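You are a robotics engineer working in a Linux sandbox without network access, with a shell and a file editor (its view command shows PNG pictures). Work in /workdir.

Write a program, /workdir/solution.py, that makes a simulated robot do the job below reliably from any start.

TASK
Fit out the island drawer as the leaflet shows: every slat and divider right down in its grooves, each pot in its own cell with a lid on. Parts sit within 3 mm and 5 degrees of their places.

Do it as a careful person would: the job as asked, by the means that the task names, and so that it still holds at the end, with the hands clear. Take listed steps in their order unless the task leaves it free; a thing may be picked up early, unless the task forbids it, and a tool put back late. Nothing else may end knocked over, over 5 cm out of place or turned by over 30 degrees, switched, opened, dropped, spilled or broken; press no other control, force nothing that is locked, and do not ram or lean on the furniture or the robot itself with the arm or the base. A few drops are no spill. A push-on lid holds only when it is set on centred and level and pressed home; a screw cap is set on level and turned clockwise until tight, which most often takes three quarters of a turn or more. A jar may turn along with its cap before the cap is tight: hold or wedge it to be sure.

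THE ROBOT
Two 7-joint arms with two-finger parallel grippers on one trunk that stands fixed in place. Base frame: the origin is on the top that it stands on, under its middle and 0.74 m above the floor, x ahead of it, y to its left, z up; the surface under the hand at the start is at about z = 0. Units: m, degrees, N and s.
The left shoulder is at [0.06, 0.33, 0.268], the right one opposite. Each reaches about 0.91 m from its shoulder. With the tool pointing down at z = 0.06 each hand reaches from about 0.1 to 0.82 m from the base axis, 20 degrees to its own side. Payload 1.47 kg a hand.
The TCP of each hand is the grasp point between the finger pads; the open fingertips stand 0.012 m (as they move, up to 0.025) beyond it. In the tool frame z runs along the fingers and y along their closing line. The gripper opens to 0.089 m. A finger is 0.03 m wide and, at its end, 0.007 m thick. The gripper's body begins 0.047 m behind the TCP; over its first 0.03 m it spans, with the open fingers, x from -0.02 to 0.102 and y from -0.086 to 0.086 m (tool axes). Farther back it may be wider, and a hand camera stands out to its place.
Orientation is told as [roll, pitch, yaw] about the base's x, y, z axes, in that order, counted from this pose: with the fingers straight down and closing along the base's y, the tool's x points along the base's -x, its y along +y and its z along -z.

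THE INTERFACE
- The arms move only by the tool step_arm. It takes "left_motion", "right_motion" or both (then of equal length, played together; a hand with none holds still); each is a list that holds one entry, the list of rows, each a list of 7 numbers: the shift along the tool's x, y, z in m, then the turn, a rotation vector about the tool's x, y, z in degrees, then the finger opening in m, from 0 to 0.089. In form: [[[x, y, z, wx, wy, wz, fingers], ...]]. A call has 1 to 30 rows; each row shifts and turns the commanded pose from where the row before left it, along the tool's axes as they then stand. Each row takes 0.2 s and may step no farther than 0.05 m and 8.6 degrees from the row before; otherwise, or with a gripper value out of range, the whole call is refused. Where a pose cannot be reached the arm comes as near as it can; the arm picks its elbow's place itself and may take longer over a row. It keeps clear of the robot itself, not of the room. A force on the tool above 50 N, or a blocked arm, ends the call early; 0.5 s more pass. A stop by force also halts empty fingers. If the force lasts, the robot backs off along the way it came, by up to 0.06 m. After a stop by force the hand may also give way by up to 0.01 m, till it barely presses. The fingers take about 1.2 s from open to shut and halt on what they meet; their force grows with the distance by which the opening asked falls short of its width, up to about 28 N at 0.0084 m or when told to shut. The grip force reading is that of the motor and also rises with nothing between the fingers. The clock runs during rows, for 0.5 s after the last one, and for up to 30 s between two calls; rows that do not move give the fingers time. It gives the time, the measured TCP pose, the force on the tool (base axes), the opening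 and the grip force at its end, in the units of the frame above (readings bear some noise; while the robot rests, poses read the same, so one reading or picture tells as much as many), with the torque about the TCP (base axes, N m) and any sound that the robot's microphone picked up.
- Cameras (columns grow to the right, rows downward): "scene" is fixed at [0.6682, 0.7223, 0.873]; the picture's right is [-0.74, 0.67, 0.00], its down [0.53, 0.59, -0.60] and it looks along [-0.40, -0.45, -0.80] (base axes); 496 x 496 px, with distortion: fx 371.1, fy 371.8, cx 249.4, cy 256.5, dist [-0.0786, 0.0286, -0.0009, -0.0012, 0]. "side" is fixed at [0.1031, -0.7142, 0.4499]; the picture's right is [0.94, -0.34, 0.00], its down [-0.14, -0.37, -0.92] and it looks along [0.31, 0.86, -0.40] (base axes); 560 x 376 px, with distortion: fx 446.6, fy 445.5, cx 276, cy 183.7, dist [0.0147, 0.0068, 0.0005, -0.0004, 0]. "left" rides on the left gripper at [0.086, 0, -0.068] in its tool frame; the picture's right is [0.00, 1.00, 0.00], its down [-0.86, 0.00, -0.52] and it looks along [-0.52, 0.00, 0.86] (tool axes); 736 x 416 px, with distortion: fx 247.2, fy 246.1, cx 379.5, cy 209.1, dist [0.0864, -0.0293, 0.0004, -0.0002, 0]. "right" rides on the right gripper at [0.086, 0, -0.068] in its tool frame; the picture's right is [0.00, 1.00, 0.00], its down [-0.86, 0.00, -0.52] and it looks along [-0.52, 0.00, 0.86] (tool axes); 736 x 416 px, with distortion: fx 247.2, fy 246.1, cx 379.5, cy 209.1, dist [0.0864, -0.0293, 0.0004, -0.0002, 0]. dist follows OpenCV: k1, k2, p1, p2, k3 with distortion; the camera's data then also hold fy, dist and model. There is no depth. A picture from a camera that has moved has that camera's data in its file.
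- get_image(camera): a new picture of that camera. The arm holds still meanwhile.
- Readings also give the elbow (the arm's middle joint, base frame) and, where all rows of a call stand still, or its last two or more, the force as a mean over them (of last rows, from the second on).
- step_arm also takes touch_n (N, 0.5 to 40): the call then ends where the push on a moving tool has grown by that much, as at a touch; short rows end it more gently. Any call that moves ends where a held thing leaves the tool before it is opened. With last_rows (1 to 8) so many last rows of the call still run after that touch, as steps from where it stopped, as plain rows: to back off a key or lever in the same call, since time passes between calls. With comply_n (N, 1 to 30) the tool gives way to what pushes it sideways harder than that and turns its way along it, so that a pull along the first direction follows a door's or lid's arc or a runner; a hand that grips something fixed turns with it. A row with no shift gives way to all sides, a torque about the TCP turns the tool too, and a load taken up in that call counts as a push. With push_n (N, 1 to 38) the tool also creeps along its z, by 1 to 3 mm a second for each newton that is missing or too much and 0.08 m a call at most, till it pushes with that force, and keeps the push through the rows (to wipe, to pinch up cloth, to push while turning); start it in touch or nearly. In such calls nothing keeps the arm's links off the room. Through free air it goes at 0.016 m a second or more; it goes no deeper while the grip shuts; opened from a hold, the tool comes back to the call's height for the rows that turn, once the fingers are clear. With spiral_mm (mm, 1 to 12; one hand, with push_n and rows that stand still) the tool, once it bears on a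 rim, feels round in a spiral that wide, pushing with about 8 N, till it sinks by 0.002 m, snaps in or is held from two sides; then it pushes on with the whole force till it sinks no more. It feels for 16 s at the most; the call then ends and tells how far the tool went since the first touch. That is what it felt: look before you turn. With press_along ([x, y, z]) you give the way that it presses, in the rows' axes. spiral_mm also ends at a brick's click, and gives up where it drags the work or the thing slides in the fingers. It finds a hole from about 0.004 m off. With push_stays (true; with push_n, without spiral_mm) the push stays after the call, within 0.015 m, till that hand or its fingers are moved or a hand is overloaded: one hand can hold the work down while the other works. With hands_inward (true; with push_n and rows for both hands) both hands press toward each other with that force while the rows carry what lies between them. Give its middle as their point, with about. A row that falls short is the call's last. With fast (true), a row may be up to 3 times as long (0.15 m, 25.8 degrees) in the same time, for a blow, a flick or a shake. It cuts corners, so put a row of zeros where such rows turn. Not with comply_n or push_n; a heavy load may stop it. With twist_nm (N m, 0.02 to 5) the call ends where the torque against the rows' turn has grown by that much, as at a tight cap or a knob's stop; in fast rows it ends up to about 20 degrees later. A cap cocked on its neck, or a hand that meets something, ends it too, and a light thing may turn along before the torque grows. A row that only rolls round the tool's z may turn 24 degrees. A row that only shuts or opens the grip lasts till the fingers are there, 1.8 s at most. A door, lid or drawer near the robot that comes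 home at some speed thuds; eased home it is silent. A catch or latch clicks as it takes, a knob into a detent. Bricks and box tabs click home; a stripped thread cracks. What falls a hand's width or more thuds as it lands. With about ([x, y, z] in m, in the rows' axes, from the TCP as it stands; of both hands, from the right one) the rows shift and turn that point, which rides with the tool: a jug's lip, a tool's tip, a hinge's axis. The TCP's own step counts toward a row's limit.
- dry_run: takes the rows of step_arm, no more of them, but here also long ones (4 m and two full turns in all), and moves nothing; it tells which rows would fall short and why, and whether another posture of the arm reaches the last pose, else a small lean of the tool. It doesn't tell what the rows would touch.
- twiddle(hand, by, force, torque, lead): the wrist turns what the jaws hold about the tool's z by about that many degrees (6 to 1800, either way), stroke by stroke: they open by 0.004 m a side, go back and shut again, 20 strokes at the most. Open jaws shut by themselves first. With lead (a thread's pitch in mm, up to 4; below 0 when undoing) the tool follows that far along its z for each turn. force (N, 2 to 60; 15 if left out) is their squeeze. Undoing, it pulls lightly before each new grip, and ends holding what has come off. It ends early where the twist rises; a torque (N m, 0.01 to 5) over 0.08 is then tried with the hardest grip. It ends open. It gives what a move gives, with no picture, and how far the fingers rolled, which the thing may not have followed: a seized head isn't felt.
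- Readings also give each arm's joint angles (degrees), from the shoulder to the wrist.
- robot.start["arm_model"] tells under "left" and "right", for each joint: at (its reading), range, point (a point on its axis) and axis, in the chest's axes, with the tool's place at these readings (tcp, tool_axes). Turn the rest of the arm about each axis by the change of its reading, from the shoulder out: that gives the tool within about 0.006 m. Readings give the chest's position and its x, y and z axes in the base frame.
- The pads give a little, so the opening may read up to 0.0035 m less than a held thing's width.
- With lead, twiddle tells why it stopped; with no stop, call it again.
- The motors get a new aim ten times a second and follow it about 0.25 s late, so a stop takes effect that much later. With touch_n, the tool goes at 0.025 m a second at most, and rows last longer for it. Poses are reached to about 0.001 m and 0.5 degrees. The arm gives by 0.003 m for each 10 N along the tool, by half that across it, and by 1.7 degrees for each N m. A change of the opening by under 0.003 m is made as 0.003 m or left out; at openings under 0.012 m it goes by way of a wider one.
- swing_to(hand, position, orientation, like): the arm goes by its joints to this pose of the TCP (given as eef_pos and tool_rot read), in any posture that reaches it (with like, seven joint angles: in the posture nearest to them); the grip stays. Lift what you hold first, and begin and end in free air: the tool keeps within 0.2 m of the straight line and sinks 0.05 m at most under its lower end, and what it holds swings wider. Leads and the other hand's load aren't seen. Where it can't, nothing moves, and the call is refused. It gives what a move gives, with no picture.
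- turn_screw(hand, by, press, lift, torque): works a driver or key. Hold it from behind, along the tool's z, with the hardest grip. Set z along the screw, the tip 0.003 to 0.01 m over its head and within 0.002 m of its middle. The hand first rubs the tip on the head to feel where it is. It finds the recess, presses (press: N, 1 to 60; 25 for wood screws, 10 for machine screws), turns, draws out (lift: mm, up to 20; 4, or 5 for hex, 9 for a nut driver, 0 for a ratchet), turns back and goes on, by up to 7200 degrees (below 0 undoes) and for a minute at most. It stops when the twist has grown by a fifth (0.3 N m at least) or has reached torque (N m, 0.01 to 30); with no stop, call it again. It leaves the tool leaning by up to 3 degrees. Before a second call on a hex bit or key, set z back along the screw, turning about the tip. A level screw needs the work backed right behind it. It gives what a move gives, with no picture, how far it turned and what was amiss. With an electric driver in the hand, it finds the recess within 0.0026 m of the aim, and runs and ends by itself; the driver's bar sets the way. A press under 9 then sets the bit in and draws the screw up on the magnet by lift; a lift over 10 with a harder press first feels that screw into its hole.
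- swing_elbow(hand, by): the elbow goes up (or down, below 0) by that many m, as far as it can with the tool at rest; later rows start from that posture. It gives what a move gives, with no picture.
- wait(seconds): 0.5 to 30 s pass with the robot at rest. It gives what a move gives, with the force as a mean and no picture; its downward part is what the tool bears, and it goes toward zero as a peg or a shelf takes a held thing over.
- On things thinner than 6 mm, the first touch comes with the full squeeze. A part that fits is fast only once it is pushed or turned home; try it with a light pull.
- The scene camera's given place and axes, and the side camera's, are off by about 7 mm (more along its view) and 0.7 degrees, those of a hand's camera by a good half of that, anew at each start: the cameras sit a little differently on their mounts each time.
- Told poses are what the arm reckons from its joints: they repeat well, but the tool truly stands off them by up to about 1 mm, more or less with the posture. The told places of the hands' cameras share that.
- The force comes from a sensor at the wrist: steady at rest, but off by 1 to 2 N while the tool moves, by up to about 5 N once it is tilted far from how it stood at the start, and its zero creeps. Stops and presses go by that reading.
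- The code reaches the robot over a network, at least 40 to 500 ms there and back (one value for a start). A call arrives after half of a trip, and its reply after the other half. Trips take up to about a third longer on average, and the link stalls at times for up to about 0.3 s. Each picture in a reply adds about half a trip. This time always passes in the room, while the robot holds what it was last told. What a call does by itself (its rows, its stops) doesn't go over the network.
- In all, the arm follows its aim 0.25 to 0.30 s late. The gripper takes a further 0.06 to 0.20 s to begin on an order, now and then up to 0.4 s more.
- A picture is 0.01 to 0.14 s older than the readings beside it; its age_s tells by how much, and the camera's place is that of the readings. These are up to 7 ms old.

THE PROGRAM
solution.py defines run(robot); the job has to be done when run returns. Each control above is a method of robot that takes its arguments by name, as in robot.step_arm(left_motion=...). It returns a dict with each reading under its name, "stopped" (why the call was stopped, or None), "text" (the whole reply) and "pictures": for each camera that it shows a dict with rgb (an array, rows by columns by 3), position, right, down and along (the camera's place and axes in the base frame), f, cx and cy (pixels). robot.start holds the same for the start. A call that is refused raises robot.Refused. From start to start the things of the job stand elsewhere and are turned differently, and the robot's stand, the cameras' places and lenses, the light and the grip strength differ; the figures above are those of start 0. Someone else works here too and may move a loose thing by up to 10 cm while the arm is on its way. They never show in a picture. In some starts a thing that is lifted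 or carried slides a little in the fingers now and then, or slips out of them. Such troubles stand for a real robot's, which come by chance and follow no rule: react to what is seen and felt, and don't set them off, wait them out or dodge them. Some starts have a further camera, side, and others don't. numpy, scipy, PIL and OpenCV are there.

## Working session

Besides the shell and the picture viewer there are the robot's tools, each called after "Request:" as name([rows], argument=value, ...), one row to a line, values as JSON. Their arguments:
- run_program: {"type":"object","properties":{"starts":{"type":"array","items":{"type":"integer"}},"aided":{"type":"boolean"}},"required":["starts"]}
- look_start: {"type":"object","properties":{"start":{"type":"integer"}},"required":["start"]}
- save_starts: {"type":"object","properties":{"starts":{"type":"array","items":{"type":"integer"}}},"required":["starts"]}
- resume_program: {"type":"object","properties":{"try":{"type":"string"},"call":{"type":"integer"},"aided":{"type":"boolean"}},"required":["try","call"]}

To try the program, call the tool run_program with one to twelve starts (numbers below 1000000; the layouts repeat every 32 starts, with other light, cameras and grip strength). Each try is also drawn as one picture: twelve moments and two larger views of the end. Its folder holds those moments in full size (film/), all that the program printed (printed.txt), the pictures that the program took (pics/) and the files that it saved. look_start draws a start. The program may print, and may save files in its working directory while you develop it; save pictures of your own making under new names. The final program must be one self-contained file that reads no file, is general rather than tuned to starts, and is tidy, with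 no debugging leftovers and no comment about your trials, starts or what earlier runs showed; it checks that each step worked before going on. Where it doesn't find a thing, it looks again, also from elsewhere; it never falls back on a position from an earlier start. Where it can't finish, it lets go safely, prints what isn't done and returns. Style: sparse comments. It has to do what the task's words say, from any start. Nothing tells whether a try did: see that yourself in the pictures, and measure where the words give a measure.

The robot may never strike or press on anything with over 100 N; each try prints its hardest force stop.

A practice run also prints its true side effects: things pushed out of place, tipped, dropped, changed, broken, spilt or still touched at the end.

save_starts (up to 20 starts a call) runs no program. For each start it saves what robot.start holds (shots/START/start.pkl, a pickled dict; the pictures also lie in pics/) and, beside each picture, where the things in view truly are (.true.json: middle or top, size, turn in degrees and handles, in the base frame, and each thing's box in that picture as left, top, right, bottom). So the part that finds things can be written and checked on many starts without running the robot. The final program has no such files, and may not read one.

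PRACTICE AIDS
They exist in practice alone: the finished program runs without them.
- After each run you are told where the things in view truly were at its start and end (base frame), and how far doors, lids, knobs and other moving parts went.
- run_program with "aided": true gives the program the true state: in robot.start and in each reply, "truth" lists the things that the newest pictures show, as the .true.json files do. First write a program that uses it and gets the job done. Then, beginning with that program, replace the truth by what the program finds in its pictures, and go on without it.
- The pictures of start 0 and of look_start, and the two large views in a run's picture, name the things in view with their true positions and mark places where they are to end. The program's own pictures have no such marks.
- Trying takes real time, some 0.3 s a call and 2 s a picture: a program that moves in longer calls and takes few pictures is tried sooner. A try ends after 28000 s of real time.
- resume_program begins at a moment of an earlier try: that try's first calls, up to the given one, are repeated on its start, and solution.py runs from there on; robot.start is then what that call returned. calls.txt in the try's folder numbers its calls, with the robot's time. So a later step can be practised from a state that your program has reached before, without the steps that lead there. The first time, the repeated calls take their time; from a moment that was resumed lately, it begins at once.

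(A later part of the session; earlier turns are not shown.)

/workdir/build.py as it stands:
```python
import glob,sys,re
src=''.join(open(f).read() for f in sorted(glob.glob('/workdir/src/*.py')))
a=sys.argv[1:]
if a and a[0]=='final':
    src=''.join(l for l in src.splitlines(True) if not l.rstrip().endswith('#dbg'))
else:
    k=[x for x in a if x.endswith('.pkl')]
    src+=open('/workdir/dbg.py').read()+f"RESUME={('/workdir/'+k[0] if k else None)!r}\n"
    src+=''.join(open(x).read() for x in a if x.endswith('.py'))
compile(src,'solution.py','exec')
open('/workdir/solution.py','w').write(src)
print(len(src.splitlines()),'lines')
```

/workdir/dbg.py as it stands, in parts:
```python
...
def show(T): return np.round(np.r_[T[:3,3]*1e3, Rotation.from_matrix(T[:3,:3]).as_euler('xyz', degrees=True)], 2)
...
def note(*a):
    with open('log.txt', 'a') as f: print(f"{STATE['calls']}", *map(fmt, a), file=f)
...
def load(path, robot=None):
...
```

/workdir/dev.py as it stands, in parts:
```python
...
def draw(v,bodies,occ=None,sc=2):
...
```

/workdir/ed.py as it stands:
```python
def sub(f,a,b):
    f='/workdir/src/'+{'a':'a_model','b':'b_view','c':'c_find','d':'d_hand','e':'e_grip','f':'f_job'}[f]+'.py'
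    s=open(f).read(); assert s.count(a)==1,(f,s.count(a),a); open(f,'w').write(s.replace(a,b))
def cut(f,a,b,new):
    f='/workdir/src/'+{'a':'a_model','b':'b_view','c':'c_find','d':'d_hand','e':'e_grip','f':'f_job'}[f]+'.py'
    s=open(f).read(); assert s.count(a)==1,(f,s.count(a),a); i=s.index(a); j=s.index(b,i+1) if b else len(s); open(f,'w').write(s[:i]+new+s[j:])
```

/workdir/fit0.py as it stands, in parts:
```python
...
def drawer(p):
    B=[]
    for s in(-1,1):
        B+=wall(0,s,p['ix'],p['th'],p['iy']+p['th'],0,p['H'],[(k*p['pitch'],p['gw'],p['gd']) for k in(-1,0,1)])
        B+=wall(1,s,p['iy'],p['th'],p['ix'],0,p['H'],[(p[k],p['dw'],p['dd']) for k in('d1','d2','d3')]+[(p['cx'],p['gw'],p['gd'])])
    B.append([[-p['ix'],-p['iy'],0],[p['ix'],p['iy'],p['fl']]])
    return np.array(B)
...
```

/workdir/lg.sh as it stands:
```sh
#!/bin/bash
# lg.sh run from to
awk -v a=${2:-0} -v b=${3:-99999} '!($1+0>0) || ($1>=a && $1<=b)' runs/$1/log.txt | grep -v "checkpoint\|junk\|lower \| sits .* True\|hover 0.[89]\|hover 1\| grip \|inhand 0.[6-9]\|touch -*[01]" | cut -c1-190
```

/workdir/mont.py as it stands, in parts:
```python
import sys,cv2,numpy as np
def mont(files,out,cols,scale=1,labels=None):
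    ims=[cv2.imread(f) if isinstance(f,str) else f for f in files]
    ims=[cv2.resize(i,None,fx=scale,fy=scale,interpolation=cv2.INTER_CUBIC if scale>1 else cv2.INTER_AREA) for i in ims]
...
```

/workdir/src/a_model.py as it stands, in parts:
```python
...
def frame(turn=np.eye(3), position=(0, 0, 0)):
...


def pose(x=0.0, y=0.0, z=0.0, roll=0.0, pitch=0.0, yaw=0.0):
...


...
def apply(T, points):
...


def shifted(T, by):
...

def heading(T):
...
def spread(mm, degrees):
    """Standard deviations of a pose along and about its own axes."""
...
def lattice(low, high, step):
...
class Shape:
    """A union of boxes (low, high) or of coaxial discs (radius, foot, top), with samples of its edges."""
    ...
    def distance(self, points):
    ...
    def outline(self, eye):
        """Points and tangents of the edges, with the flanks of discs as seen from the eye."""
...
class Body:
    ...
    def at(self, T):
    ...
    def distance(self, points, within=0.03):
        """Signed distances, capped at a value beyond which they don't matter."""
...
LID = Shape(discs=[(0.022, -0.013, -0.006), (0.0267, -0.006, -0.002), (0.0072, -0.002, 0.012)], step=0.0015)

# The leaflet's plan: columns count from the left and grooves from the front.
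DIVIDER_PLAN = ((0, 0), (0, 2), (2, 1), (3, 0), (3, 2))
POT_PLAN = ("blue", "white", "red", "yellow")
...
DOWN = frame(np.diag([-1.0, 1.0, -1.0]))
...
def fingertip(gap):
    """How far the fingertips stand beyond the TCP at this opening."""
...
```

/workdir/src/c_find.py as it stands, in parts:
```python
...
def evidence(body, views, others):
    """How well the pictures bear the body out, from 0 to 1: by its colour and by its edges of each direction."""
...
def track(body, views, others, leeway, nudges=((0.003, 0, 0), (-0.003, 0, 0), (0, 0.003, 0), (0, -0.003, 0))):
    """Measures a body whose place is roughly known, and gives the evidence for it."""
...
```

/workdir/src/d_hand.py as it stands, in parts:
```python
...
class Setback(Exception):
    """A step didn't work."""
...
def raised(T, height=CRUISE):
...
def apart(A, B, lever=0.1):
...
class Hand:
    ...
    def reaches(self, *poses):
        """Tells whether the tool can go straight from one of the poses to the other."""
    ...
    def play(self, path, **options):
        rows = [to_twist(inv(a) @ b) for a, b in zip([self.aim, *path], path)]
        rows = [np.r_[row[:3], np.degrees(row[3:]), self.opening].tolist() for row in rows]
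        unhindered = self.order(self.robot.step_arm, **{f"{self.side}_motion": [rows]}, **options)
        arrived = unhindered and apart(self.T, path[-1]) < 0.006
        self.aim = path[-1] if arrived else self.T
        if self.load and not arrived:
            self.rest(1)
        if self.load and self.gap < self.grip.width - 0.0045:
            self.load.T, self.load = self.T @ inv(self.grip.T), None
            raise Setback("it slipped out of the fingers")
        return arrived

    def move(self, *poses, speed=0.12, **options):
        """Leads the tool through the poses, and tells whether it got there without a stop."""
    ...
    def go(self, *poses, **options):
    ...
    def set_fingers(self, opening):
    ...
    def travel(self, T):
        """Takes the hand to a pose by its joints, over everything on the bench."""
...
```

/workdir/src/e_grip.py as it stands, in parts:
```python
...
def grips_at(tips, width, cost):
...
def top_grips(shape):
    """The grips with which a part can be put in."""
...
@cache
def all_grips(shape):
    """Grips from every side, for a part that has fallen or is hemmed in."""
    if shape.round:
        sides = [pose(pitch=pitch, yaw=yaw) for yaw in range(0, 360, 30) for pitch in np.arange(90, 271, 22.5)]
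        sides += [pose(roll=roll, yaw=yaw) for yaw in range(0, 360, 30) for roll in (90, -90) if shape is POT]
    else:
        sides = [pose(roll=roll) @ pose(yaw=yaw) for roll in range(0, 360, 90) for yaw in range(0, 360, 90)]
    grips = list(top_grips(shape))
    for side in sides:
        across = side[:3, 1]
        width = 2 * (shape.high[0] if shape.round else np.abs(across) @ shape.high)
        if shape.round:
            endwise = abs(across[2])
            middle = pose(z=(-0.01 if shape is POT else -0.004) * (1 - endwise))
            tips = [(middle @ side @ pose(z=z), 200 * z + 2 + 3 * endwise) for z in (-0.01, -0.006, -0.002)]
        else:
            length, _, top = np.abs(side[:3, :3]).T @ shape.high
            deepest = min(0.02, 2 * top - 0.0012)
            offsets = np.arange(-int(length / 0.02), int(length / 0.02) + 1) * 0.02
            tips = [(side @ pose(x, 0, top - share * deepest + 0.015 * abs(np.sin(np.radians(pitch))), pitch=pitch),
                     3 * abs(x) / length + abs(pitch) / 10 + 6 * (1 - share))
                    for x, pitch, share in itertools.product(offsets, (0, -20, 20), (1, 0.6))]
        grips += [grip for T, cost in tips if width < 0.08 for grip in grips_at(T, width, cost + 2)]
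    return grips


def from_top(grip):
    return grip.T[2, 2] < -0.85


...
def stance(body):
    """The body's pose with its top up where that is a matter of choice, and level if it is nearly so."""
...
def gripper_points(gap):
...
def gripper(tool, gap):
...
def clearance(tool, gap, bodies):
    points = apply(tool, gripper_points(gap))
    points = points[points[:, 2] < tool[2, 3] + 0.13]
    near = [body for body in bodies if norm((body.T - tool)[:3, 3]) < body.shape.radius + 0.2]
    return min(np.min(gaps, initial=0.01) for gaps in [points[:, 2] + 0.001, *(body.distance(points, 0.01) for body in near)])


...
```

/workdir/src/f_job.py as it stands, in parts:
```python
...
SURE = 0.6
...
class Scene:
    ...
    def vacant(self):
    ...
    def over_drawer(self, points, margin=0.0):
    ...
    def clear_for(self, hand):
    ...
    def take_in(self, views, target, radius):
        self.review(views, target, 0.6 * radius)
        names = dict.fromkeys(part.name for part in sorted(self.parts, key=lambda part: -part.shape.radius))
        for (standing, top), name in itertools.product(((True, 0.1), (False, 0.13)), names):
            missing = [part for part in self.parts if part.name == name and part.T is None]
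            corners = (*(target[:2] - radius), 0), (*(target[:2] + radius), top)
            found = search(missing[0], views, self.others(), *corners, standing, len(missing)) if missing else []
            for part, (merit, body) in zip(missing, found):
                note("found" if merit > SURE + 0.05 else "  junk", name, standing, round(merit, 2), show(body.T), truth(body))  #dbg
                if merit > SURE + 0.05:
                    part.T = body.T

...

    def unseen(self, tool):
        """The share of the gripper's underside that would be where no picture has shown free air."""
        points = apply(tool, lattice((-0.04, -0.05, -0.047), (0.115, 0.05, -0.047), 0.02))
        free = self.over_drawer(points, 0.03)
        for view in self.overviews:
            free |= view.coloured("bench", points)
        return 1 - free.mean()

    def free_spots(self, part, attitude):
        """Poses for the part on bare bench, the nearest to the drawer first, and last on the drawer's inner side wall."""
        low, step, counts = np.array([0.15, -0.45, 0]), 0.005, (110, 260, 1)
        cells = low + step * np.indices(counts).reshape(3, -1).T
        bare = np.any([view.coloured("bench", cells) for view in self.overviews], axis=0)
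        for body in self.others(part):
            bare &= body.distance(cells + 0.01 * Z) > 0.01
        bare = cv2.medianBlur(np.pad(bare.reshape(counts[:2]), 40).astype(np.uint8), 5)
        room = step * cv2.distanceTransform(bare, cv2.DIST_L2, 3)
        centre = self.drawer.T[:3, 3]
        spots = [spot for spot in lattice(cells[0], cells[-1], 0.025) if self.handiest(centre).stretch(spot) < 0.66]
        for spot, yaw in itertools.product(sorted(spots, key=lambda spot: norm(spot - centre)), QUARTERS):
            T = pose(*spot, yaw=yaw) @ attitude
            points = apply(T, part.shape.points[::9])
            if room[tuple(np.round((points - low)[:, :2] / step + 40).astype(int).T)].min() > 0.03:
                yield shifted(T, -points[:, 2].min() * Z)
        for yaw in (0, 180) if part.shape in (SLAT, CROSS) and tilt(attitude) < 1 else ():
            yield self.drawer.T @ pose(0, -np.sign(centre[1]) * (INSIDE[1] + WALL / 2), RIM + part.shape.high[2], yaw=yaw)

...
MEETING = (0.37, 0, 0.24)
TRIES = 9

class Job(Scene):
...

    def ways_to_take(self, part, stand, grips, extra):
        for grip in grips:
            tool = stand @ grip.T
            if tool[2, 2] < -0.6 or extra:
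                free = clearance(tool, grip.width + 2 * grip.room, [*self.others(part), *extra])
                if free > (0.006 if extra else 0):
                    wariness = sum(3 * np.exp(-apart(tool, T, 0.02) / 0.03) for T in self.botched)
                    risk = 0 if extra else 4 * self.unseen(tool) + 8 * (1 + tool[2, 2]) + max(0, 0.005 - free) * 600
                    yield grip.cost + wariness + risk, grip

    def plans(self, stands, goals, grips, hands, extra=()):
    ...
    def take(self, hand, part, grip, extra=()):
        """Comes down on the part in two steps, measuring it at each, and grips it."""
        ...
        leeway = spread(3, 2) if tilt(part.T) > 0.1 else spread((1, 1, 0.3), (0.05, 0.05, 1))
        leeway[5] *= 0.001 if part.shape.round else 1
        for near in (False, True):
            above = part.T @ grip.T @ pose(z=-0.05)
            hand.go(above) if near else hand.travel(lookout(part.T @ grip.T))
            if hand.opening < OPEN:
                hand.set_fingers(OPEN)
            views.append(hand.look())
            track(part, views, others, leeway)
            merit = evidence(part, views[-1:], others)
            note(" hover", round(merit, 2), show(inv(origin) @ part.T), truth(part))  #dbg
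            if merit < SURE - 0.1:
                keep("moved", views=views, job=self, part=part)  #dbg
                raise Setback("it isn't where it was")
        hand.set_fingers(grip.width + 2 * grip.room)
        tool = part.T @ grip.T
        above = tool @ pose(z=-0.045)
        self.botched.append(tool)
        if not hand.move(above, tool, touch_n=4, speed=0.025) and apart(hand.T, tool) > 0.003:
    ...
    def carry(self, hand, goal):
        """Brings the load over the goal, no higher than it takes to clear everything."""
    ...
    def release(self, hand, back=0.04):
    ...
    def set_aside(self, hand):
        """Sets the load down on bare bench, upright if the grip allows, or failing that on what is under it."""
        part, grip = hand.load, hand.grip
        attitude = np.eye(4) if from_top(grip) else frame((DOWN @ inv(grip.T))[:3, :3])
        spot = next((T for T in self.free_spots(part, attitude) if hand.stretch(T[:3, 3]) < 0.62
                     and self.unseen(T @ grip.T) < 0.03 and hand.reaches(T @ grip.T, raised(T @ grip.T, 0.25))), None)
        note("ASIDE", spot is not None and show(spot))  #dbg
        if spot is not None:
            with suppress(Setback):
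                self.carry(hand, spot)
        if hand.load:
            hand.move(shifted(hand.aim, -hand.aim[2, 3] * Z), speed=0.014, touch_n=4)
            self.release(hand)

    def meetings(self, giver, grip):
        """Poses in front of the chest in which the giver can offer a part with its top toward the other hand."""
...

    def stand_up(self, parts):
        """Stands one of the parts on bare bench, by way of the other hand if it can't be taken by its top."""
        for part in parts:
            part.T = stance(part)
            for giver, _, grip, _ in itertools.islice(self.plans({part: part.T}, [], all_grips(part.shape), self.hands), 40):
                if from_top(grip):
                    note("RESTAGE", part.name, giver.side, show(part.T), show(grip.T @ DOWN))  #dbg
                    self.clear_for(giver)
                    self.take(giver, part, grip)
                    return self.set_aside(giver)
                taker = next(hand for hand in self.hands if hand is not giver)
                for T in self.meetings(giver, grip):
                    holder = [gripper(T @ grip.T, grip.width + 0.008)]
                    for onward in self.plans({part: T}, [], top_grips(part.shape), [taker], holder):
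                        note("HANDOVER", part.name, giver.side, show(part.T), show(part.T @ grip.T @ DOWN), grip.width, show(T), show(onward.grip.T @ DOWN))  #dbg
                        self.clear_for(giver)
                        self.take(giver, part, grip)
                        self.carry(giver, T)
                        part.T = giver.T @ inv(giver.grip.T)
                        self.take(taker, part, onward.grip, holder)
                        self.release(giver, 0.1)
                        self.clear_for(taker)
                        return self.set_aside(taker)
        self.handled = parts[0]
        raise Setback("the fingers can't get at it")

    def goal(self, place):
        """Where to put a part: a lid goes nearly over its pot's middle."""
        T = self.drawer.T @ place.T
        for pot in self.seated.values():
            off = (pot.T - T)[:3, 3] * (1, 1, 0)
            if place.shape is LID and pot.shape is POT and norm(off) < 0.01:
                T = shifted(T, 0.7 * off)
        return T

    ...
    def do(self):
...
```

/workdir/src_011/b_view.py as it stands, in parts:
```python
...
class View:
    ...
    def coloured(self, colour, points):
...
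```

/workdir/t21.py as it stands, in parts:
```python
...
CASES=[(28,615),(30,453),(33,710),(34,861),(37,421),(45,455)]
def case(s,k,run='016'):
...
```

View /workdir/tmp/a.png

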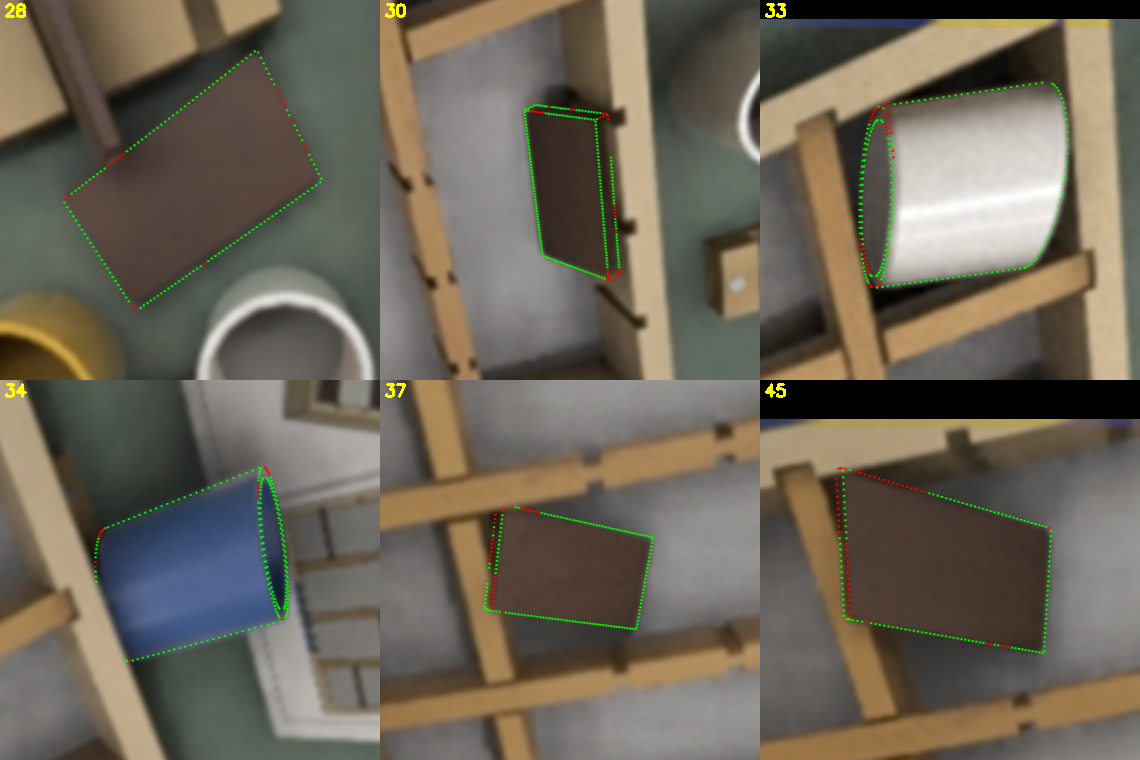

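```bash
cd /workdir && cp -r src src_016 && cat > e1.py <<'E'
from ed import *
sub('a','''
# The leaflet's plan''','''KNOB = Shape(discs=LID.discs[2:], step=0.0015)

# The leaflet's plan''')
cut('e','''@cache
def all_grips''','def from_top','''@cache
def all_grips(shape):
    """Grips from every side, down to those that only catch a corner, for a part that has fallen or is hemmed in."""
    lines = [pose(roll=90), *(pose(yaw=yaw) for yaw in range(0, 180, 15 if shape.round else 90))]
    grips = list(top_grips(shape))
    for piece, line, pitch in itertools.product([LID, KNOB] if shape is LID else [shape], lines, range(0, 360, 15)):
        side = line @ pose(pitch=pitch)
        x, y, z = apply(inv(side), piece.outline(100 * line[:3, 0])[0]).T
        width, middle, whole = np.ptp(y), (y.min() + y.max()) / 2, apply(inv(side), shape.points)
        faces = y > y.max() - 0.0005, y < y.min() + 0.0005
        for offset in np.arange(-8, 9) * (shape.radius + 0.008) / 8 if width < 0.08 else ():
            top = min(z[face & (np.abs(x - offset) < 0.01)].max(initial=-1) for face in faces)
            along, across = np.abs(whole[:, :2] - (offset, middle)).T
            lowest = max(whole[(along < 0.016) & (across > width / 2 + 0.001), 2].max(initial=-1),
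                         whole[along < 0.115, 2].max(initial=-0.5) - 0.058)
            for depth, yaw in itertools.product((0.019, 0.0105, 0.0048), (0, 180)):
                cost = 5 - 150 * depth + 3 * abs(offset) / shape.radius + 3 * (shape.round and line is lines[0])
                if top - depth > lowest:
                    grips += grips_at(side @ pose(offset, middle, top - depth, yaw=yaw), width, cost)
    return grips


''')
sub('e','''    points = apply(tool, gripper_points(gap))''','''    points = apply(tool, gripper_points(round(gap, 4)))''')
sub('f','''(standing, top), name in itertools.product(((True, 0.1), (False, 0.13)), names)''','''(standing, top, needed), name in itertools.product(((True, 0.1, SURE + 0.15), (False, 0.13, SURE + 0.05)), names)''')
sub('f','''"found" if merit > SURE + 0.05 else''','''"found" if merit > needed else''')
sub('f','''                if merit > SURE + 0.05:
                    part.T = body.T''','''                if merit > needed:
                    part.T = body.T''')
cut('f','''    def unseen(self, tool)''','''    def free_spots''','''    def unseen(self, points):
        """The share of the points that are off the drawer and where no picture has shown free air."""
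        free = self.over_drawer(points, 0.03)
        for view in self.overviews:
            free |= view.coloured("bench", points)
        return 1 - free.mean()

    def blindness(self, tool, gap):
        """How far the gripper's underside, and its fingertips if they come down to the bench, go into the unseen."""
        underside = apply(tool, lattice((-0.04, -0.05, -0.047), (0.115, 0.05, -0.047), 0.02))
        tips = apply(tool, lattice((-0.017, -gap / 2 - 0.008, fingertip(gap)), (0.017, gap / 2 + 0.008, fingertip(gap)), 1))
        return self.unseen(underside) + (3 * self.unseen(tips) if tips[:, 2].min() < 0.011 else 0)

''')
sub('f','''                    wariness = sum(3 * np.exp(-apart(tool, T, 0.02) / 0.03) for T in self.botched)
                    risk = 0 if extra else 4 * self.unseen(tool) + 8 * (1 + tool[2, 2]) + max(0, 0.005 - free) * 600
                    yield grip.cost + wariness + risk, grip
''','''                    risk = 0 if extra else 4 * self.blindness(tool, gap) + 8 * (1 + tool[2, 2]) + max(0, 0.005 - free) * 600
                    yield grip.cost + self.wariness(tool) + risk, grip
''')
sub('f','''    def ways_to_take(self, part, stand, grips, extra):
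        for grip in grips:
            tool = stand @ grip.T
''','''    def wariness(self, tool):
        return sum(3 * np.exp(-apart(tool, T, 0.02) / 0.03) for T in self.botched)

    def ways_to_take(self, part, stand, grips, extra):
        for grip in grips:
            tool, gap = stand @ grip.T, grip.width + 2 * grip.room
''')
sub('f','clearance(tool, grip.width + 2 * grip.room, [*self','clearance(tool, gap, [*self')
sub('f','self.unseen(T @ grip.T) < 0.03','self.blindness(T @ grip.T, grip.width) < 0.03')
cut('f','''    def stand_up(self, parts)''','''    def goal(self''','''    def handover(self, giver, part, grip):
        """A plan for the other hand to take over, by its top, a part that is held with this grip."""
        takers, grips = [hand for hand in self.hands if hand is not giver], top_grips(part.shape)
        for T in self.meetings(giver, grip):
            holder = [gripper(T @ grip.T, grip.width + 0.008)]
            grips = [way for _, way in self.ways_to_take(part, T, grips, holder)]
            plan = next(self.plans({part: T}, [], grips, takers, holder), None)
            if plan or not grips:
                return plan
        return None

    def rescue(self, part):
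        """A plan for picking up a part as it lies, and one for handing it over if that is needed and possible."""
        plans = list(itertools.islice(self.plans({part: part.T}, [], all_grips(part.shape), self.hands), 100))
        for plan in plans:
            onward = None if from_top(plan.grip) else self.handover(plan.hand, part, plan.grip)
            if onward or from_top(plan.grip):
                return plan, onward
        return plans[0] if plans else None, None

    def sweeps(self, part):
        """Strokes of the shut fingers that move a part toward open room, from behind it or on top of it."""
        points, others = apply(part.T, np.vstack([part.shape.points[::3], part.shape.filling[::7]])), self.others(part)
        top = points[points[:, 2] > points[:, 2].max() - 0.004].mean(0)

        def gaps(shift):
            return np.min([body.distance(points + shift) for body in others], axis=0)

        for yaw, length in itertools.product(heading(self.drawer.T) + np.arange(0, 360, 22.5), (0.01, 0.02, 0.035)):
            axes = pose(*part.T[:2, 3], yaw=yaw)
            stroke, (x, y, z) = length * axes[:3, 1], apply(inv(axes), points).T
            if min(gaps(share * stroke).min() for share in (0.3, 0.6, 1)) < min(gaps(0).min(), 0) - 0.0015:
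                continue
            cost = 4 * self.unseen(points + stroke) - 600 * gaps(stroke).mean() - 60 * length
            starts = [(0, apply(axes, (0, y[ahead].min() - 0.016, height))) for height in np.arange(z.min() + 0.002, z.max(), 0.002)
                      if (ahead := (np.abs(x) < 0.013) & (z > height + 0.0025)).any()]
            for on_top, start in [*starts, (1, top - 0.002 * Z)]:
                tool = frame(axes[:3, :3], start) @ DOWN @ pose(z=-fingertip(0))
                sweep = stroke + (1 - on_top) * 0.007 * axes[:3, 1]
                if all(clearance(shifted(tool, share * sweep), 0, others) > 0.0012 for share in (0, 0.5, 1)):
                    yield cost + 2 * on_top + 2 * self.blindness(tool, 0) + self.wariness(tool), tool, sweep
                    break

    def nudge(self, part):
        self.handled = part
        options = sorted(self.sweeps(part), key=lambda option: option[0])
        for (_, tool, sweep), hand in itertools.product(options, self.hands):
            if hand.reaches(tool, shifted(tool, sweep), raised(tool)):
                note("NUDGE", part.name, hand.side, show(part.T), show(tool @ DOWN), sweep * 1e3)  #dbg
                self.botched.append(tool)
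                self.clear_for(hand)
                hand.travel(raised(tool))
                hand.set_fingers(0)
                hand.move(tool, touch_n=3, speed=0.02)
                hand.move(shifted(hand.aim, sweep), touch_n=8, speed=0.02)
                return hand.go(raised(hand.aim))
        raise Setback("the fingers can't get at it")

    def stand_up(self, parts):
        """Takes one of the parts a step nearer to standing on bare bench."""
        for part in parts:
            part.T = stance(part)
            plan, onward = self.rescue(part)
            if plan:
                note("HANDOVER" if onward else "RESTAGE", part.name, plan.hand.side, show(part.T), show(part.T @ plan.grip.T @ DOWN), plan.grip.width)  #dbg
                hand = plan.hand
                self.clear_for(hand)
                self.take(hand, part, plan.grip)
                if onward:
                    self.carry(hand, onward.goal)
                    part.T = hand.T @ inv(hand.grip.T)
                    self.take(onward.hand, part, onward.grip, [gripper(hand.T, hand.grip.width + 0.008)])
                    self.release(hand, 0.1)
                    hand = onward.hand
                    self.clear_for(hand)
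                return self.set_aside(hand)
        self.nudge(parts[0])

''')
E
python3 e1.py && cat > t22.py <<'E'
from t21 import *
for s,k in CASES:
    job,part=case(s,k);part.T=stance(part);t=time.time();job.botched=[]
    print(s,part.name,show(part.T),len(all_grips(part.shape)))
    plan,on=job.rescue(part)
    if plan: print('  grip',plan.hand.side,show(part.T@plan.grip.T@pose(z=fingertip(plan.grip.width))@DOWN),round(plan.grip.width,4),plan.grip.room,round(plan.grip.cost,1),bool(on))
    t1=time.time()
    o=sorted(job.sweeps(part),key=lambda o:o[0])
    for c,T,sw in o[:2]: print('  sweep',round(c,1),show(T@pose(z=.025)@DOWN),sw*1e3)
    print('  ',len(o),round(t1-t),round(time.time()-t1))
E
python3 t22.py; grep -A3 "^### 44[01] " runs/016_start28/raw.txt | cut -c1-330; grep -A25 "^### 440 " runs/016_start28/raw.txt | grep -v "right_\|chest" | tail -9 | cut -c1-250
```

```text
28 divider [261.94  -5.09   4.43  86.3   -0.31 101.69] 9448
  grip right [243.51  -8.89   1.41   0.31  -3.7   11.67] 0.075 0.006999999999999999 5.6 True
  sweep -15.9 [264.08  -4.05   5.05   0.     0.    45.13] [-24.81  24.69   0.  ]
  sweep -15.6 [264.08  -4.05   5.05   0.     0.    67.63] [-32.37  13.32   0.  ]
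   32 3 0
30 divider [293.31 102.29  29.68  21.48  -0.11  -1.85] 9448
  grip left [293.69 113.36  18.24   0.11  -8.52 -91.87] 0.075 0.006999999999999999 4.3 False
   0 5 1
33 white pot [421.98 124.01  37.17  -0.    89.75  75.5 ] 30480
  grip left [421.95 123.91  59.37  -0.25   0.   165.5 ] 0.054 0.007 7.3 True
   0 15 0
34 blue pot [505.24 230.07  34.96   0.    59.11  -3.84] 30480
  grip left [508.58 228.95  40.88  14.5   27.46  10.79] 0.054 0.007 2.2 False
  sweep -17.0 [487.52 212.32  51.93   0.     0.   -44.95] [29.67 29.73  0.  ]
  sweep -16.9 [489.26 191.4   27.93   0.     0.   -22.45] [16.04 38.82  0.  ]
   27 10 1
37 divider [343.87 205.59  33.95  76.07  29.91 153.69] 9448
  sweep -11.4 [393.59 205.56  55.19   0.     0.    89.97] [-42.     0.03   0.  ]
  sweep -10.0 [386.47 187.91  55.19   0.     0.    67.47] [-24.94  10.35   0.  ]
   7 4 1
45 divider [396.41 119.94  35.15  87.24  37.47 160.25] 9448
  sweep -11.5 [437.58 102.87  57.34   0.     0.    67.48] [-38.8   16.08   0.  ]
  sweep -11.1 [448.22 119.92  53.34   0.     0.    89.98] [-42.     0.01   0.  ]
   12 4 1
### 440 step_arm {'left_motion': ([-0.2438, -0.1326, 0.0025, -0.1831, 0.8474, -182.1321], 30, 0.0)} 
 clock: 882.5
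left_eef_pos: [0.3979, 0.2049, 0.1247]
left_tool_rot: [0.9, -0.1, -178.1]
--
### 441 wait {'seconds': 1} 
 clock: 884.2
left_eef_pos: [0.3977, 0.2049, 0.1248]
left_tool_rot: [0.9, -0.1, -178.2]
left_finger_force: 21.3
left_joint angles: [33.8, -12.3, -14.0, 148.3, -3.0, 43.5, 24.2]
left_elbow: [0.0569, 0.348, 0.5647]
left joints allow a turn about the tool's z of: [240.0, -160.0]
### 441 wait {'seconds': 1} 
 clock: 884.2
left_eef_pos: [0.3977, 0.2049, 0.1248]
left_tool_rot: [0.9, -0.1, -178.2]
left_ft_force: [0.3, 0.3, -0.3]
```

```bash
cd /workdir && awk '/^### 439 /,/^### 441 /' runs/016_start28/raw.txt | grep -v "right\|chest\|_ft_\|finger\|elbow" | cut -c1-250; grep -h "stopped on its way\|REFUSED" runs/01[56]*/log.txt | cut -c1-150; ./lg.sh 016_start30 203 262 | cut -c1-170;  ./lg.sh 016_start34 255 320 | cut -c1-170
```

```text
### 439 step_arm {'left_motion': ([-0.0, 0.0016, -0.082, 0.0, -0.0, 0.0], 9, 0.0)} 
 clock: 875.9
left_eef_pos: [0.2116, -0.0748, 0.1307]
left_tool_rot: [0.0, -0.1, -0.2]
left_joint angles: [63.1, 0.8, 6.3, 133.3, -0.2, 45.9, -110.6]
left joints allow a turn about the tool's z of: [60.0, -280.0]
### 440 step_arm {'left_motion': ([-0.2438, -0.1326, 0.0025, -0.1831, 0.8474, -182.1321], 30, 0.0)} 
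 clock: 882.5
left_eef_pos: [0.3979, 0.2049, 0.1247]
left_tool_rot: [0.9, -0.1, -178.1]
left_joint angles: [33.8, -12.3, -14.0, 148.3, -3.0, 43.5, 24.2]
left joints allow a turn about the tool's z of: [240.0, -160.0]
### 441 wait {'seconds': 1} 
825 REFUSED swing_to it found no way there; nothing moved
441 SETBACK the arm was stopped on its way [397.7 204.9 124.8 179.1 0.1 1.8] true[-2.6 4.4 2.1] tilt15
218 REFUSED swing_to it found no way there; nothing moved
203 found grooved slat False 0.86 [356.3 527.5 34.4 95.5 11.2 134.2] true[-0.3 0.5 0.6] tilt97
203 HANDOVER grooved slat left [356.3 527.5 34.4 95.5 11.2 134.2] [355.1 531.4 52.9 5.49 11.2 134.2] 0.042 [370.0 0 240.0 30.0 0 0] [-70.3 0 19.2 0 -24.0 0]
218  hover 0.38 [0.91 5.9 -2.04 1.52 -1.09 0.76] true[2.4 -5.5 -1.5] tilt30
218 SETBACK it isn't where it was [370.7 14.8 249.8 -120.0 0.2 179.8] [251.2 -65.7 351.7 147.9 20.7 167.1] true[2.4 -5.5 -1.5] tilt30
219 ASIDE [546.4 346.9 6 90.0 0 -90.0]
242   review lid 0.54 [475.2 3.51 12.8 -0.42 -0.23 0] true[-0.2 1.5 0.2]
242   review lid 0.29 [535.1 -81.6 14.2 0.59 0.04 0] true[-60.1 86.6 -1.2]
242 found grooved slat False 0.86 [547.3 341.9 5.42 89.0 -0 -89.9] true[-0.3 0.1 0.6] tilt90
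242 HANDOVER grooved slat left [547.3 341.9 5.42 89.0 -0 -89.9] [547.6 341.9 24.3 -1.02 -0 -89.9] 0.042 [370.0 0 240.0 30.0 0 0] [-70.3 0 19.2 0 -24.0 0]
248  hover 0.01 [0.22 0.61 0.19 1.47 0 -0.05] true[26.9 49.4 -0] tilt90
248 SETBACK it isn't where it was [547.2 342.1 74.6 -179.7 0 90.2] true[26.9 49.4 -0] tilt90
261 found grooved slat False 0.87 [574.2 390.3 5.55 87.9 -0.09 -90.0] true[-0.2 0.7 0.5] tilt90
261 HANDOVER grooved slat left [574.2 390.3 5.55 87.9 -0.09 -90.0] [574.9 390.3 24.4 -2.11 -0.09 -90.0] 0.042 [370.0 0 240.0 30.0 0 0] [-70.3 0 19.2 0 -24.0 0]
255 HANDOVER grooved slat left [327.0 462.2 21.5 87.6 -0.12 -0.77] [326.9 463.0 40.4 2.36 0.12 179.2] 0.042 [370.0 0 240.0 45.0 0 0] [-70.3 0 19.2 0 -24.0 0]
269  hover 0.39 [-0.22 5.73 -1.19 1.69 -0.21 1.59] true[-1.4 -5 -3.4] tilt45
269 SETBACK it isn't where it was [370.6 13.7 253.8 134.8 0 0] [251.6 -90.5 331.7 132.7 16.8 162.6] true[-1.4 -5 -3.4] tilt45
270 ASIDE [323.4 720.5 6 90.0 0 -180.0]
293 found grooved slat False 0.89 [325.5 720.9 5.9 89.4 0.15 -179.8] true[0.5 0.1 0.1] tilt90
293 HANDOVER grooved slat left [325.5 720.9 5.9 89.4 0.15 -179.8] [325.5 720.7 24.8 0.59 -0.15 0.18] 0.042 [370.0 0 240.0 45.0 0 0] [-70.3 0 19.2 0 -24.0 0]
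304 STOP stopped in row 16 (left hand): the held thing left the tool; the commanded pose is now the measured one
304 SOUND ['heard: thud']
305 SETBACK it slipped out of the fingers [388.9 501.3 254.0 178.2 12.7 132.0] true[-66.0 222.3 -229.8] tilt90
318 found grooved slat False 0.87 [354.8 532.3 15.6 88.9 4.24 135.1] true[0.2 -0.3 0.4] tilt90
318 HANDOVER grooved slat left [354.8 532.3 15.6 88.9 4.24 135.1] [353.6 533.0 34.4 -1.07 4.24 135.1] 0.042 [370.0 0 240.0 30.0 0 0] [-70.3 0 19.2 0 -24.0 0]
```

```bash
cd /workdir && awk '/^### 442 /,/^### 444 /' runs/016_start28/raw.txt | grep "###\|left_eef" | cut -c1-150; cat > t23.py <<'E'
from dev import *
ims=[]
for f in ('016_start30/k0218','016_start34/k0269'):
    d=load(f'runs/{f}_moved.pkl');job,views,part=d['job'],d['views'],d['part']
    h=job.hands[0];oth=[*job.others(part),gripper(h.T,h.grip.width+.008)]
    p0=part.at(h.T@inv(h.grip.T));print(len(views),show(p0.T),show(part.T),[round(evidence(p,[v],oth),2) for p in (p0,part) for v in views])
    ims+=[draw(v,[p0],oth,sc=1)[:, 80:680] for v in views]
mont(ims,'tmp/a.png',2)
E
python3 t23.py
```

```text
### 442 step_arm {'left_motion': ([-0.0, 0.0001, -0.0056, 0.0, 0.0, -0.0], 1, 0.0)} 
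left_eef_pos: [0.3976, 0.2048, 0.13]
### 443 step_arm {'left_motion': ([-0.0669, -0.4652, -0.0038, 0.8956, 0.0862, 1.9037], 26, 0.0)} 
left_eef_pos: [0.3213, 0.6699, 0.1309]
### 444 step_arm {'left_motion': ([0.0, 0.0, 0.0831, 0.0, 0.0, 0.0], 30, 0.0), 'touch_n': 4} 
1 [370.63  -1.63 240.31  30.    -0.2   -0.2 ] [371.55   4.5  241.5   31.53  -1.53  -0.09] [np.float64(0.23), np.float64(0.36)]
1 [370.6    0.06 240.25  44.8    0.     0.  ] [370.39   4.96 243.44  46.48  -1.27   0.98] [np.float64(0.2), np.float64(0.39)]
```

View /workdir/tmp/a.png

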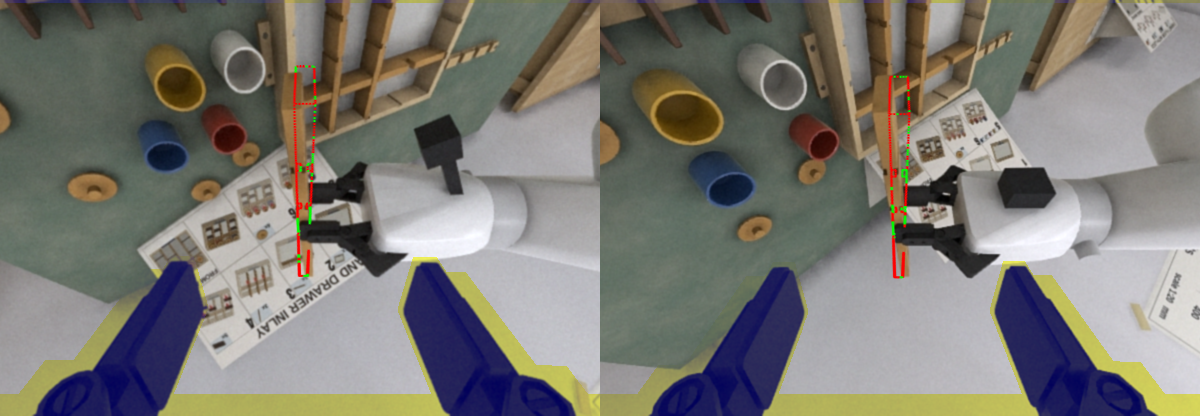

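```bash
cd /workdir && cat > e1.py <<'E'
from ed import *
sub('f','''            track(part, views, others, leeway)
            merit = evidence(part, views[-1:], others)
''','''            for pads in (holder.T @ pose(z=0.018) for holder in extra if not near):
                swung = [part.at(pads @ pose(pitch=pitch) @ inv(pads) @ part.T) for pitch in range(-12, 13, 3)]
                part.T = max(swung, key=lambda body: track(body, views, others, leeway)).T
            track(part, views, others, leeway)
            merit = evidence(part, views[-1:], others)
''')
sub('f','''        return sum(3 * np.exp(-apart(tool, T, 0.02) / 0.03) for T in self.botched)
''','''        """A cost that grows with each earlier failure of the fingers in about this pose."""
        return sum(3 * np.exp(-norm((tool - T)[:3, 3]) / 0.03 - 2 * norm(np.cross(tool[:3, 1], T[:3, 1]))) for T in self.botched)
''')
sub('f','''            if tool[2, 2] < -0.6 or extra:
''','''            if (tool[2, 2] < -0.6 or extra) and self.wariness(tool) < 3.5:
''')
sub('f','TRIES = 9','TRIES = 12')
sub('d','''            raise Setback("it slipped out of the fingers")
        return arrived
''','''            raise Setback("it slipped out of the fingers")
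        return arrived or unhindered and not options and apart(self.T, path[-1]) < 0.015
''')
E
python3 e1.py && cat >> t23.py <<'E'
for f in ('016_start30/k0218','016_start34/k0269'):
    d=load(f'runs/{f}_moved.pkl');job,views,part=d['job'],d['views'],d['part']
    h=job.hands[0];oth=[*job.others(part),gripper(h.T,h.grip.width+.008)];pads=h.T@pose(z=.018)
    print([round(track(part.at(pads@pose(pitch=p)@inv(pads)@h.T@inv(h.grip.T)),views,oth,spread(3,2)),2).item() for p in range(-12,13,3)])
E
python3 t23.py | tail -2
cat > x5.py <<'E'
def experiment(job):
    n = len(job.vacant()); job.botched = []
    def cp(j, i):
        if len(j.vacant()) <= n - MORE: raise KeyboardInterrupt
        _cp(j, i)
    _cp = checkpoint; globals()['checkpoint'] = cp
    try: job.do()
    except KeyboardInterrupt: pass
MORE = 1
E
python3 build.py runs/016_start37/k0421_cp4.pkl x5.py
```

```text
[0.18, 0.29, 0.82, 0.84, 0.35, 0.24, 0.19, 0.16, 0.12]
[0.08, 0.1, 0.14, 0.25, 0.41, 0.85, 0.85, 0.37, 0.22]
1690 lines
```

Request:
resume_program(try="016_start37", call=421, aided=true)

```text
start 37: the program ran to its end; ended at 1760 s after 305 calls; force stops 0; side effects: none; picture: runs/017_start37/film.png
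truly, at the start (base frame, m): cross slat middle [0.332, 0.577, 0.025], turned 0.0 degrees; grooved slat middle [0.33, 0.485, 0.025], turned 0.0 degrees; grooved slat middle [0.33, 0.531, 0.025], turned -180.0 degrees; grooved slat middle [0.33, 0.623, 0.025], turned 0.0 degrees; walnut divider middle [0.21, 0.015, 0.024], turned 0.0 degrees; walnut divider middle [0.21, -0.027, 0.024], turned 0.0 degrees; walnut divider middle [0.21, -0.069, 0.024], turned 0.0 degrees; walnut divider middle [0.21, -0.111, 0.024], turned 0.0 degrees; walnut divider middle [0.21, -0.153, 0.024], turned 0.0 degrees; blue spice pot middle [0.465, -0.093, 0.027], turned -119.0 degrees; oak pot lid middle [0.283, -0.223, 0.013], turned 117.0 degrees; white spice pot middle [0.294, 0.008, 0.027], turned -82.0 degrees; oak pot lid middle [0.458, -0.181, 0.013], turned -86.0 degrees; red spice pot middle [0.396, 0.021, 0.027], turned 95.0 degrees; oak pot lid middle [0.511, 0.017, 0.013], turned -100.0 degrees; yellow spice pot middle [0.349, -0.076, 0.027], turned -71.0 degrees
truly, at the end (base frame, m): cross slat middle [0.384, 0.25, 0.031], turned -90.0 degrees; grooved slat middle [0.321, 0.25, 0.031], turned 0.0 degrees; grooved slat middle [0.32, 0.333, 0.031], turned 0.0 degrees; grooved slat middle [0.32, 0.168, 0.031], turned 0.0 degrees; walnut divider middle [0.331, 0.209, 0.013], turned -21.0 degrees; walnut divider middle [0.21, -0.027, 0.024], turned 0.0 degrees; walnut divider middle [0.21, -0.069, 0.024], turned 0.0 degrees; walnut divider middle [0.21, -0.111, 0.024], turned 0.0 degrees; walnut divider middle [0.21, -0.153, 0.024], turned 0.0 degrees; blue spice pot middle [0.465, -0.093, 0.027], turned -119.0 degrees; oak pot lid middle [0.283, -0.223, 0.013], turned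 117.0 degrees; white spice pot middle [0.294, 0.008, 0.027], turned -82.0 degrees; oak pot lid middle [0.458, -0.181, 0.013], turned -86.0 degrees; red spice pot middle [0.396, 0.021, 0.027], turned 95.0 degrees; oak pot lid middle [0.511, 0.017, 0.013], turned -100.0 degrees; yellow spice pot middle [0.349, -0.076, 0.027], turned -71.0 degrees
Not done: 5 x divider, 1 x blue pot, 1 x white pot, 1 x red pot, 1 x yellow pot, 4 x lid
```

```bash
cd /workdir && ./lg.sh 017_start37 | cut -c1-170; python3 build.py runs/016_start33/k0710_cp10.pkl x5.py
```

```text
421 NUDGE divider left [343.9 205.6 34.0 76.1 29.9 153.7] [393.6 205.6 80.2 0 0 90.0] [-42.0 0.03 0]
439   review lid 0.7 [509.1 17.6 13.8 0.42 0.29 -0] true[1.9 -0.6 -0.8]
439 found divider False 0.89 [334.3 206.4 13.2 88.7 -0.08 156.6] true[0.7 -0.4 -0.2] tilt90
439 NUDGE divider left [334.3 206.4 13.2 88.7 -0.08 156.6] [334.0 207.0 38.2 0 0 90.0] [-35.0 0.02 0]
458   review lid 0.67 [508.6 17.8 13.5 -0.06 -0.26 -0] true[2.4 -0.8 -0.5]
458 found divider False 0.93 [309.6 205.8 13.1 87.3 0.15 157.8] true[0.4 0.2 -0.1] tilt90
458 NUDGE divider left [309.6 205.8 13.1 87.3 0.15 157.8] [256.8 205.8 38.1 0 0 -90.0] [27.0 -0.02 0]
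477   review lid 0.69 [509.6 17.6 12.9 0.05 -0.41 -0] true[1.4 -0.6 0.1]
477 found divider False 0.92 [324.5 206.0 12.4 89.3 0.02 158.3] true[0.5 -1 0.6] tilt90
477 NUDGE divider left [324.5 206.0 12.4 89.3 0.02 158.3] [326.0 206.7 38.1 0 0 -67.5] [15.7 6.5 0]
496   review lid 0.67 [509.0 17.7 13.3 0.07 -0.17 -0] true[2 -0.7 -0.3]
496 found divider False 0.88 [328.0 207.2 12.6 89.3 -0.12 158.3] true[1 -0.2 0.4] tilt90
496 NUDGE divider left [328.0 207.2 12.6 89.3 -0.12 158.3] [308.0 215.5 38.3 0 0 67.5] [-15.7 6.51 0]
515   review lid 0.67 [508.9 18.1 13.4 -0.11 -0.23 -0] true[2.1 -1.1 -0.4]
515 found divider False 0.94 [313.6 212.8 12.8 87.5 0.35 158.0] true[1.3 -0.8 0.2] tilt90
515 NUDGE divider left [313.6 212.8 12.8 87.5 0.35 158.0] [260.8 212.8 37.7 0 0 -90.0] [27.0 -0.02 0]
534   review lid 0.66 [509.0 17.7 12.9 -0.32 -0.54 0] true[2 -0.7 0.1]
572   review lid 0.7 [281.3 -223.6 12.9 -0.34 0.02 -0] true[1.7 0.6 0.1]
572 found divider False 0.93 [334.6 213.2 12.6 89.5 -0.1 159.5] true[1.4 -0.2 0.4] tilt90
572 NUDGE divider left [334.6 213.2 12.6 89.5 -0.1 159.5] [334.4 213.6 37.5 0 0 180.0] [-0.01 -10 0]
591   review lid 0.66 [509.0 17.8 13.3 -0.13 -0.24 0] true[2 -0.8 -0.3]
629 found divider False 0.94 [334.1 211.0 13.4 85.7 1.37 158.7] true[0.9 0 -0.4] tilt90
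629 NUDGE divider left [334.1 211.0 13.4 85.7 1.37 158.7] [341.1 212.6 39.5 0 0 135.0] [-7.08 -7.07 0]
648   review lid 0.66 [508.2 18.3 14.2 -0.08 -0.36 -0] true[2.8 -1.3 -1.2]
648 found divider False 0.93 [333.5 210.4 12.9 87.6 0.66 159.2] true[1.5 -0.4 0.1] tilt90
648 NUDGE divider left [333.5 210.4 12.9 87.6 0.66 159.2] [335.7 211.8 38.4 0 0 67.5] [-9.24 3.83 0]
667   review lid 0.67 [508.6 17.6 13.6 0.19 -0.48 -0] true[2.4 -0.6 -0.6]
667 found divider False 0.72 [330.6 210.8 16.5 87.0 8.8 158.3] true[1.4 0.1 -3.5] tilt90
667 NUDGE divider left [330.6 210.8 16.5 87.0 8.8 158.3] [360.1 203.8 47.1 0 0 90.0] [-35.0 0.02 0]
686   review lid 0.67 [509.3 17.3 13.1 0.2 -0.18 -0] true[1.7 -0.3 -0.1]
686 found divider False 0.92 [331.2 211.2 12.7 88.2 0.73 159.2] true[0.8 -0.2 0.3] tilt90
686 NUDGE divider left [331.2 211.2 12.7 88.2 0.73 159.2] [333.8 212.4 38.1 0 0 135.0] [-7.08 -7.07 0]
705   review lid 0.66 [508.7 17.9 13.4 0.04 -0.54 -0] true[2.3 -0.9 -0.4]
705 found divider False 0.94 [330.2 209.8 12.7 88.7 0.74 159.4] true[0.8 -0.8 0.3] tilt90
705 NUDGE divider left [330.2 209.8 12.7 88.7 0.74 159.4] [333.2 210.4 38.1 0 0 90.0] [-35.0 0.02 0]
724   review lid 0.65 [509.5 17.1 13.0 0.05 -0.21 -0] true[1.5 -0.1 -0]
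724 found divider False 0.94 [329.6 209.8 12.8 87.7 0.29 159.3] true[1.3 -0.8 0.1] tilt90
726 END clock 1760 real 1379 cpu 160
1690 lines
```

Request:
resume_program(try="016_start33", call=710, aided=true)

```text
start 33: the program ran to its end; ended at 1786 s after 176 calls; force stops 0; side effects: none; picture: runs/018_start33/film.png
truly, at the start (base frame, m): cross slat middle [0.332, 0.577, 0.025], turned 0.0 degrees; grooved slat middle [0.33, 0.485, 0.025], turned 0.0 degrees; grooved slat middle [0.33, 0.531, 0.025], turned -180.0 degrees; grooved slat middle [0.33, 0.623, 0.025], turned 0.0 degrees; walnut divider middle [0.21, 0.015, 0.024], turned 0.0 degrees; walnut divider middle [0.21, -0.027, 0.024], turned 0.0 degrees; walnut divider middle [0.21, -0.069, 0.024], turned 0.0 degrees; walnut divider middle [0.21, -0.111, 0.024], turned 0.0 degrees; walnut divider middle [0.21, -0.153, 0.024], turned 0.0 degrees; blue spice pot middle [0.471, -0.095, 0.027], turned -56.0 degrees; oak pot lid middle [0.289, -0.218, 0.013], turned 111.0 degrees; white spice pot middle [0.299, 0.012, 0.027], turned -63.0 degrees; oak pot lid middle [0.491, -0.217, 0.013], turned 57.0 degrees; red spice pot middle [0.407, -0.004, 0.027], turned -69.0 degrees; oak pot lid middle [0.491, 0.005, 0.013], turned -15.0 degrees; yellow spice pot middle [0.326, -0.068, 0.027], turned -87.0 degrees
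truly, at the end (base frame, m): cross slat middle [0.383, 0.25, 0.031], turned -90.0 degrees; grooved slat middle [0.32, 0.25, 0.031], turned 0.0 degrees; grooved slat middle [0.32, 0.331, 0.031], turned 0.0 degrees; grooved slat middle [0.32, 0.168, 0.031], turned 0.0 degrees; walnut divider middle [0.33, 0.128, 0.03], turned -90.0 degrees; walnut divider middle [0.232, 0.373, 0.03], turned 90.0 degrees; walnut divider middle [0.232, 0.127, 0.03], turned -90.0 degrees; walnut divider middle [0.331, 0.374, 0.03], turned -90.0 degrees; walnut divider middle [0.281, 0.209, 0.03], turned 90.0 degrees; blue spice pot middle [0.422, 0.373, 0.037], turned -55.0 degrees; oak pot lid middle [0.289, -0.218, 0.013], turned 111.0 degrees; white spice pot middle [0.422, 0.29, 0.037], turned -135.0 degrees; oak pot lid middle [0.491, -0.217, 0.013], turned 57.0 degrees; red spice pot middle [0.407, -0.004, 0.027], turned -69.0 degrees; oak pot lid middle [0.491, 0.005, 0.013], turned -15.0 degrees; yellow spice pot middle [0.326, -0.068, 0.027], turned -87.0 degrees
Not done: 1 x red pot, 1 x yellow pot, 4 x lid
```

```bash
cd /workdir && ./lg.sh 018_start33 | cut -c1-170
```

```text
710 HANDOVER white pot left [422.0 124.0 37.2 -0 89.8 75.5] [421.9 123.8 81.8 -0.25 0 165.5] 0.054
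725  hover 0.73 [0.46 -0.09 -2.04 0.43 -0.39 9] true[0.3 -0.8 1.9] tilt151
728  hover 0.7 [0.35 -0.2 -1.68 0.4 -0.14 9] true[0.4 -0.8 1.5] tilt151
734 ASIDE [546.4 -76.4 27.0 0 0 90.0]
807 found white pot False 0.98 [547.3 -76.0 24.9 179.2 0.93 174.4] 
807 HANDOVER white pot right [547.3 -76.0 24.9 -180.0 1.2 -146.6] [546.8 -76.4 55.2 0.6 -1.04 3.36] 0.05402
831 ASIDE [422.5 -101.3 27.0 0 0 0]
855 found white pot True 0.97 [421.1 -101.0 27.6 0.08 0.12 2.39] true[-0.1 -0 -0.6]
855 == 10 white pot left [421.1 -101.0 27.6 0.08 0.12 2.39] [0 0 36.4 0 0 -150.0] 0.007 0
886 END clock 1786 real 1384 cpu 56
```

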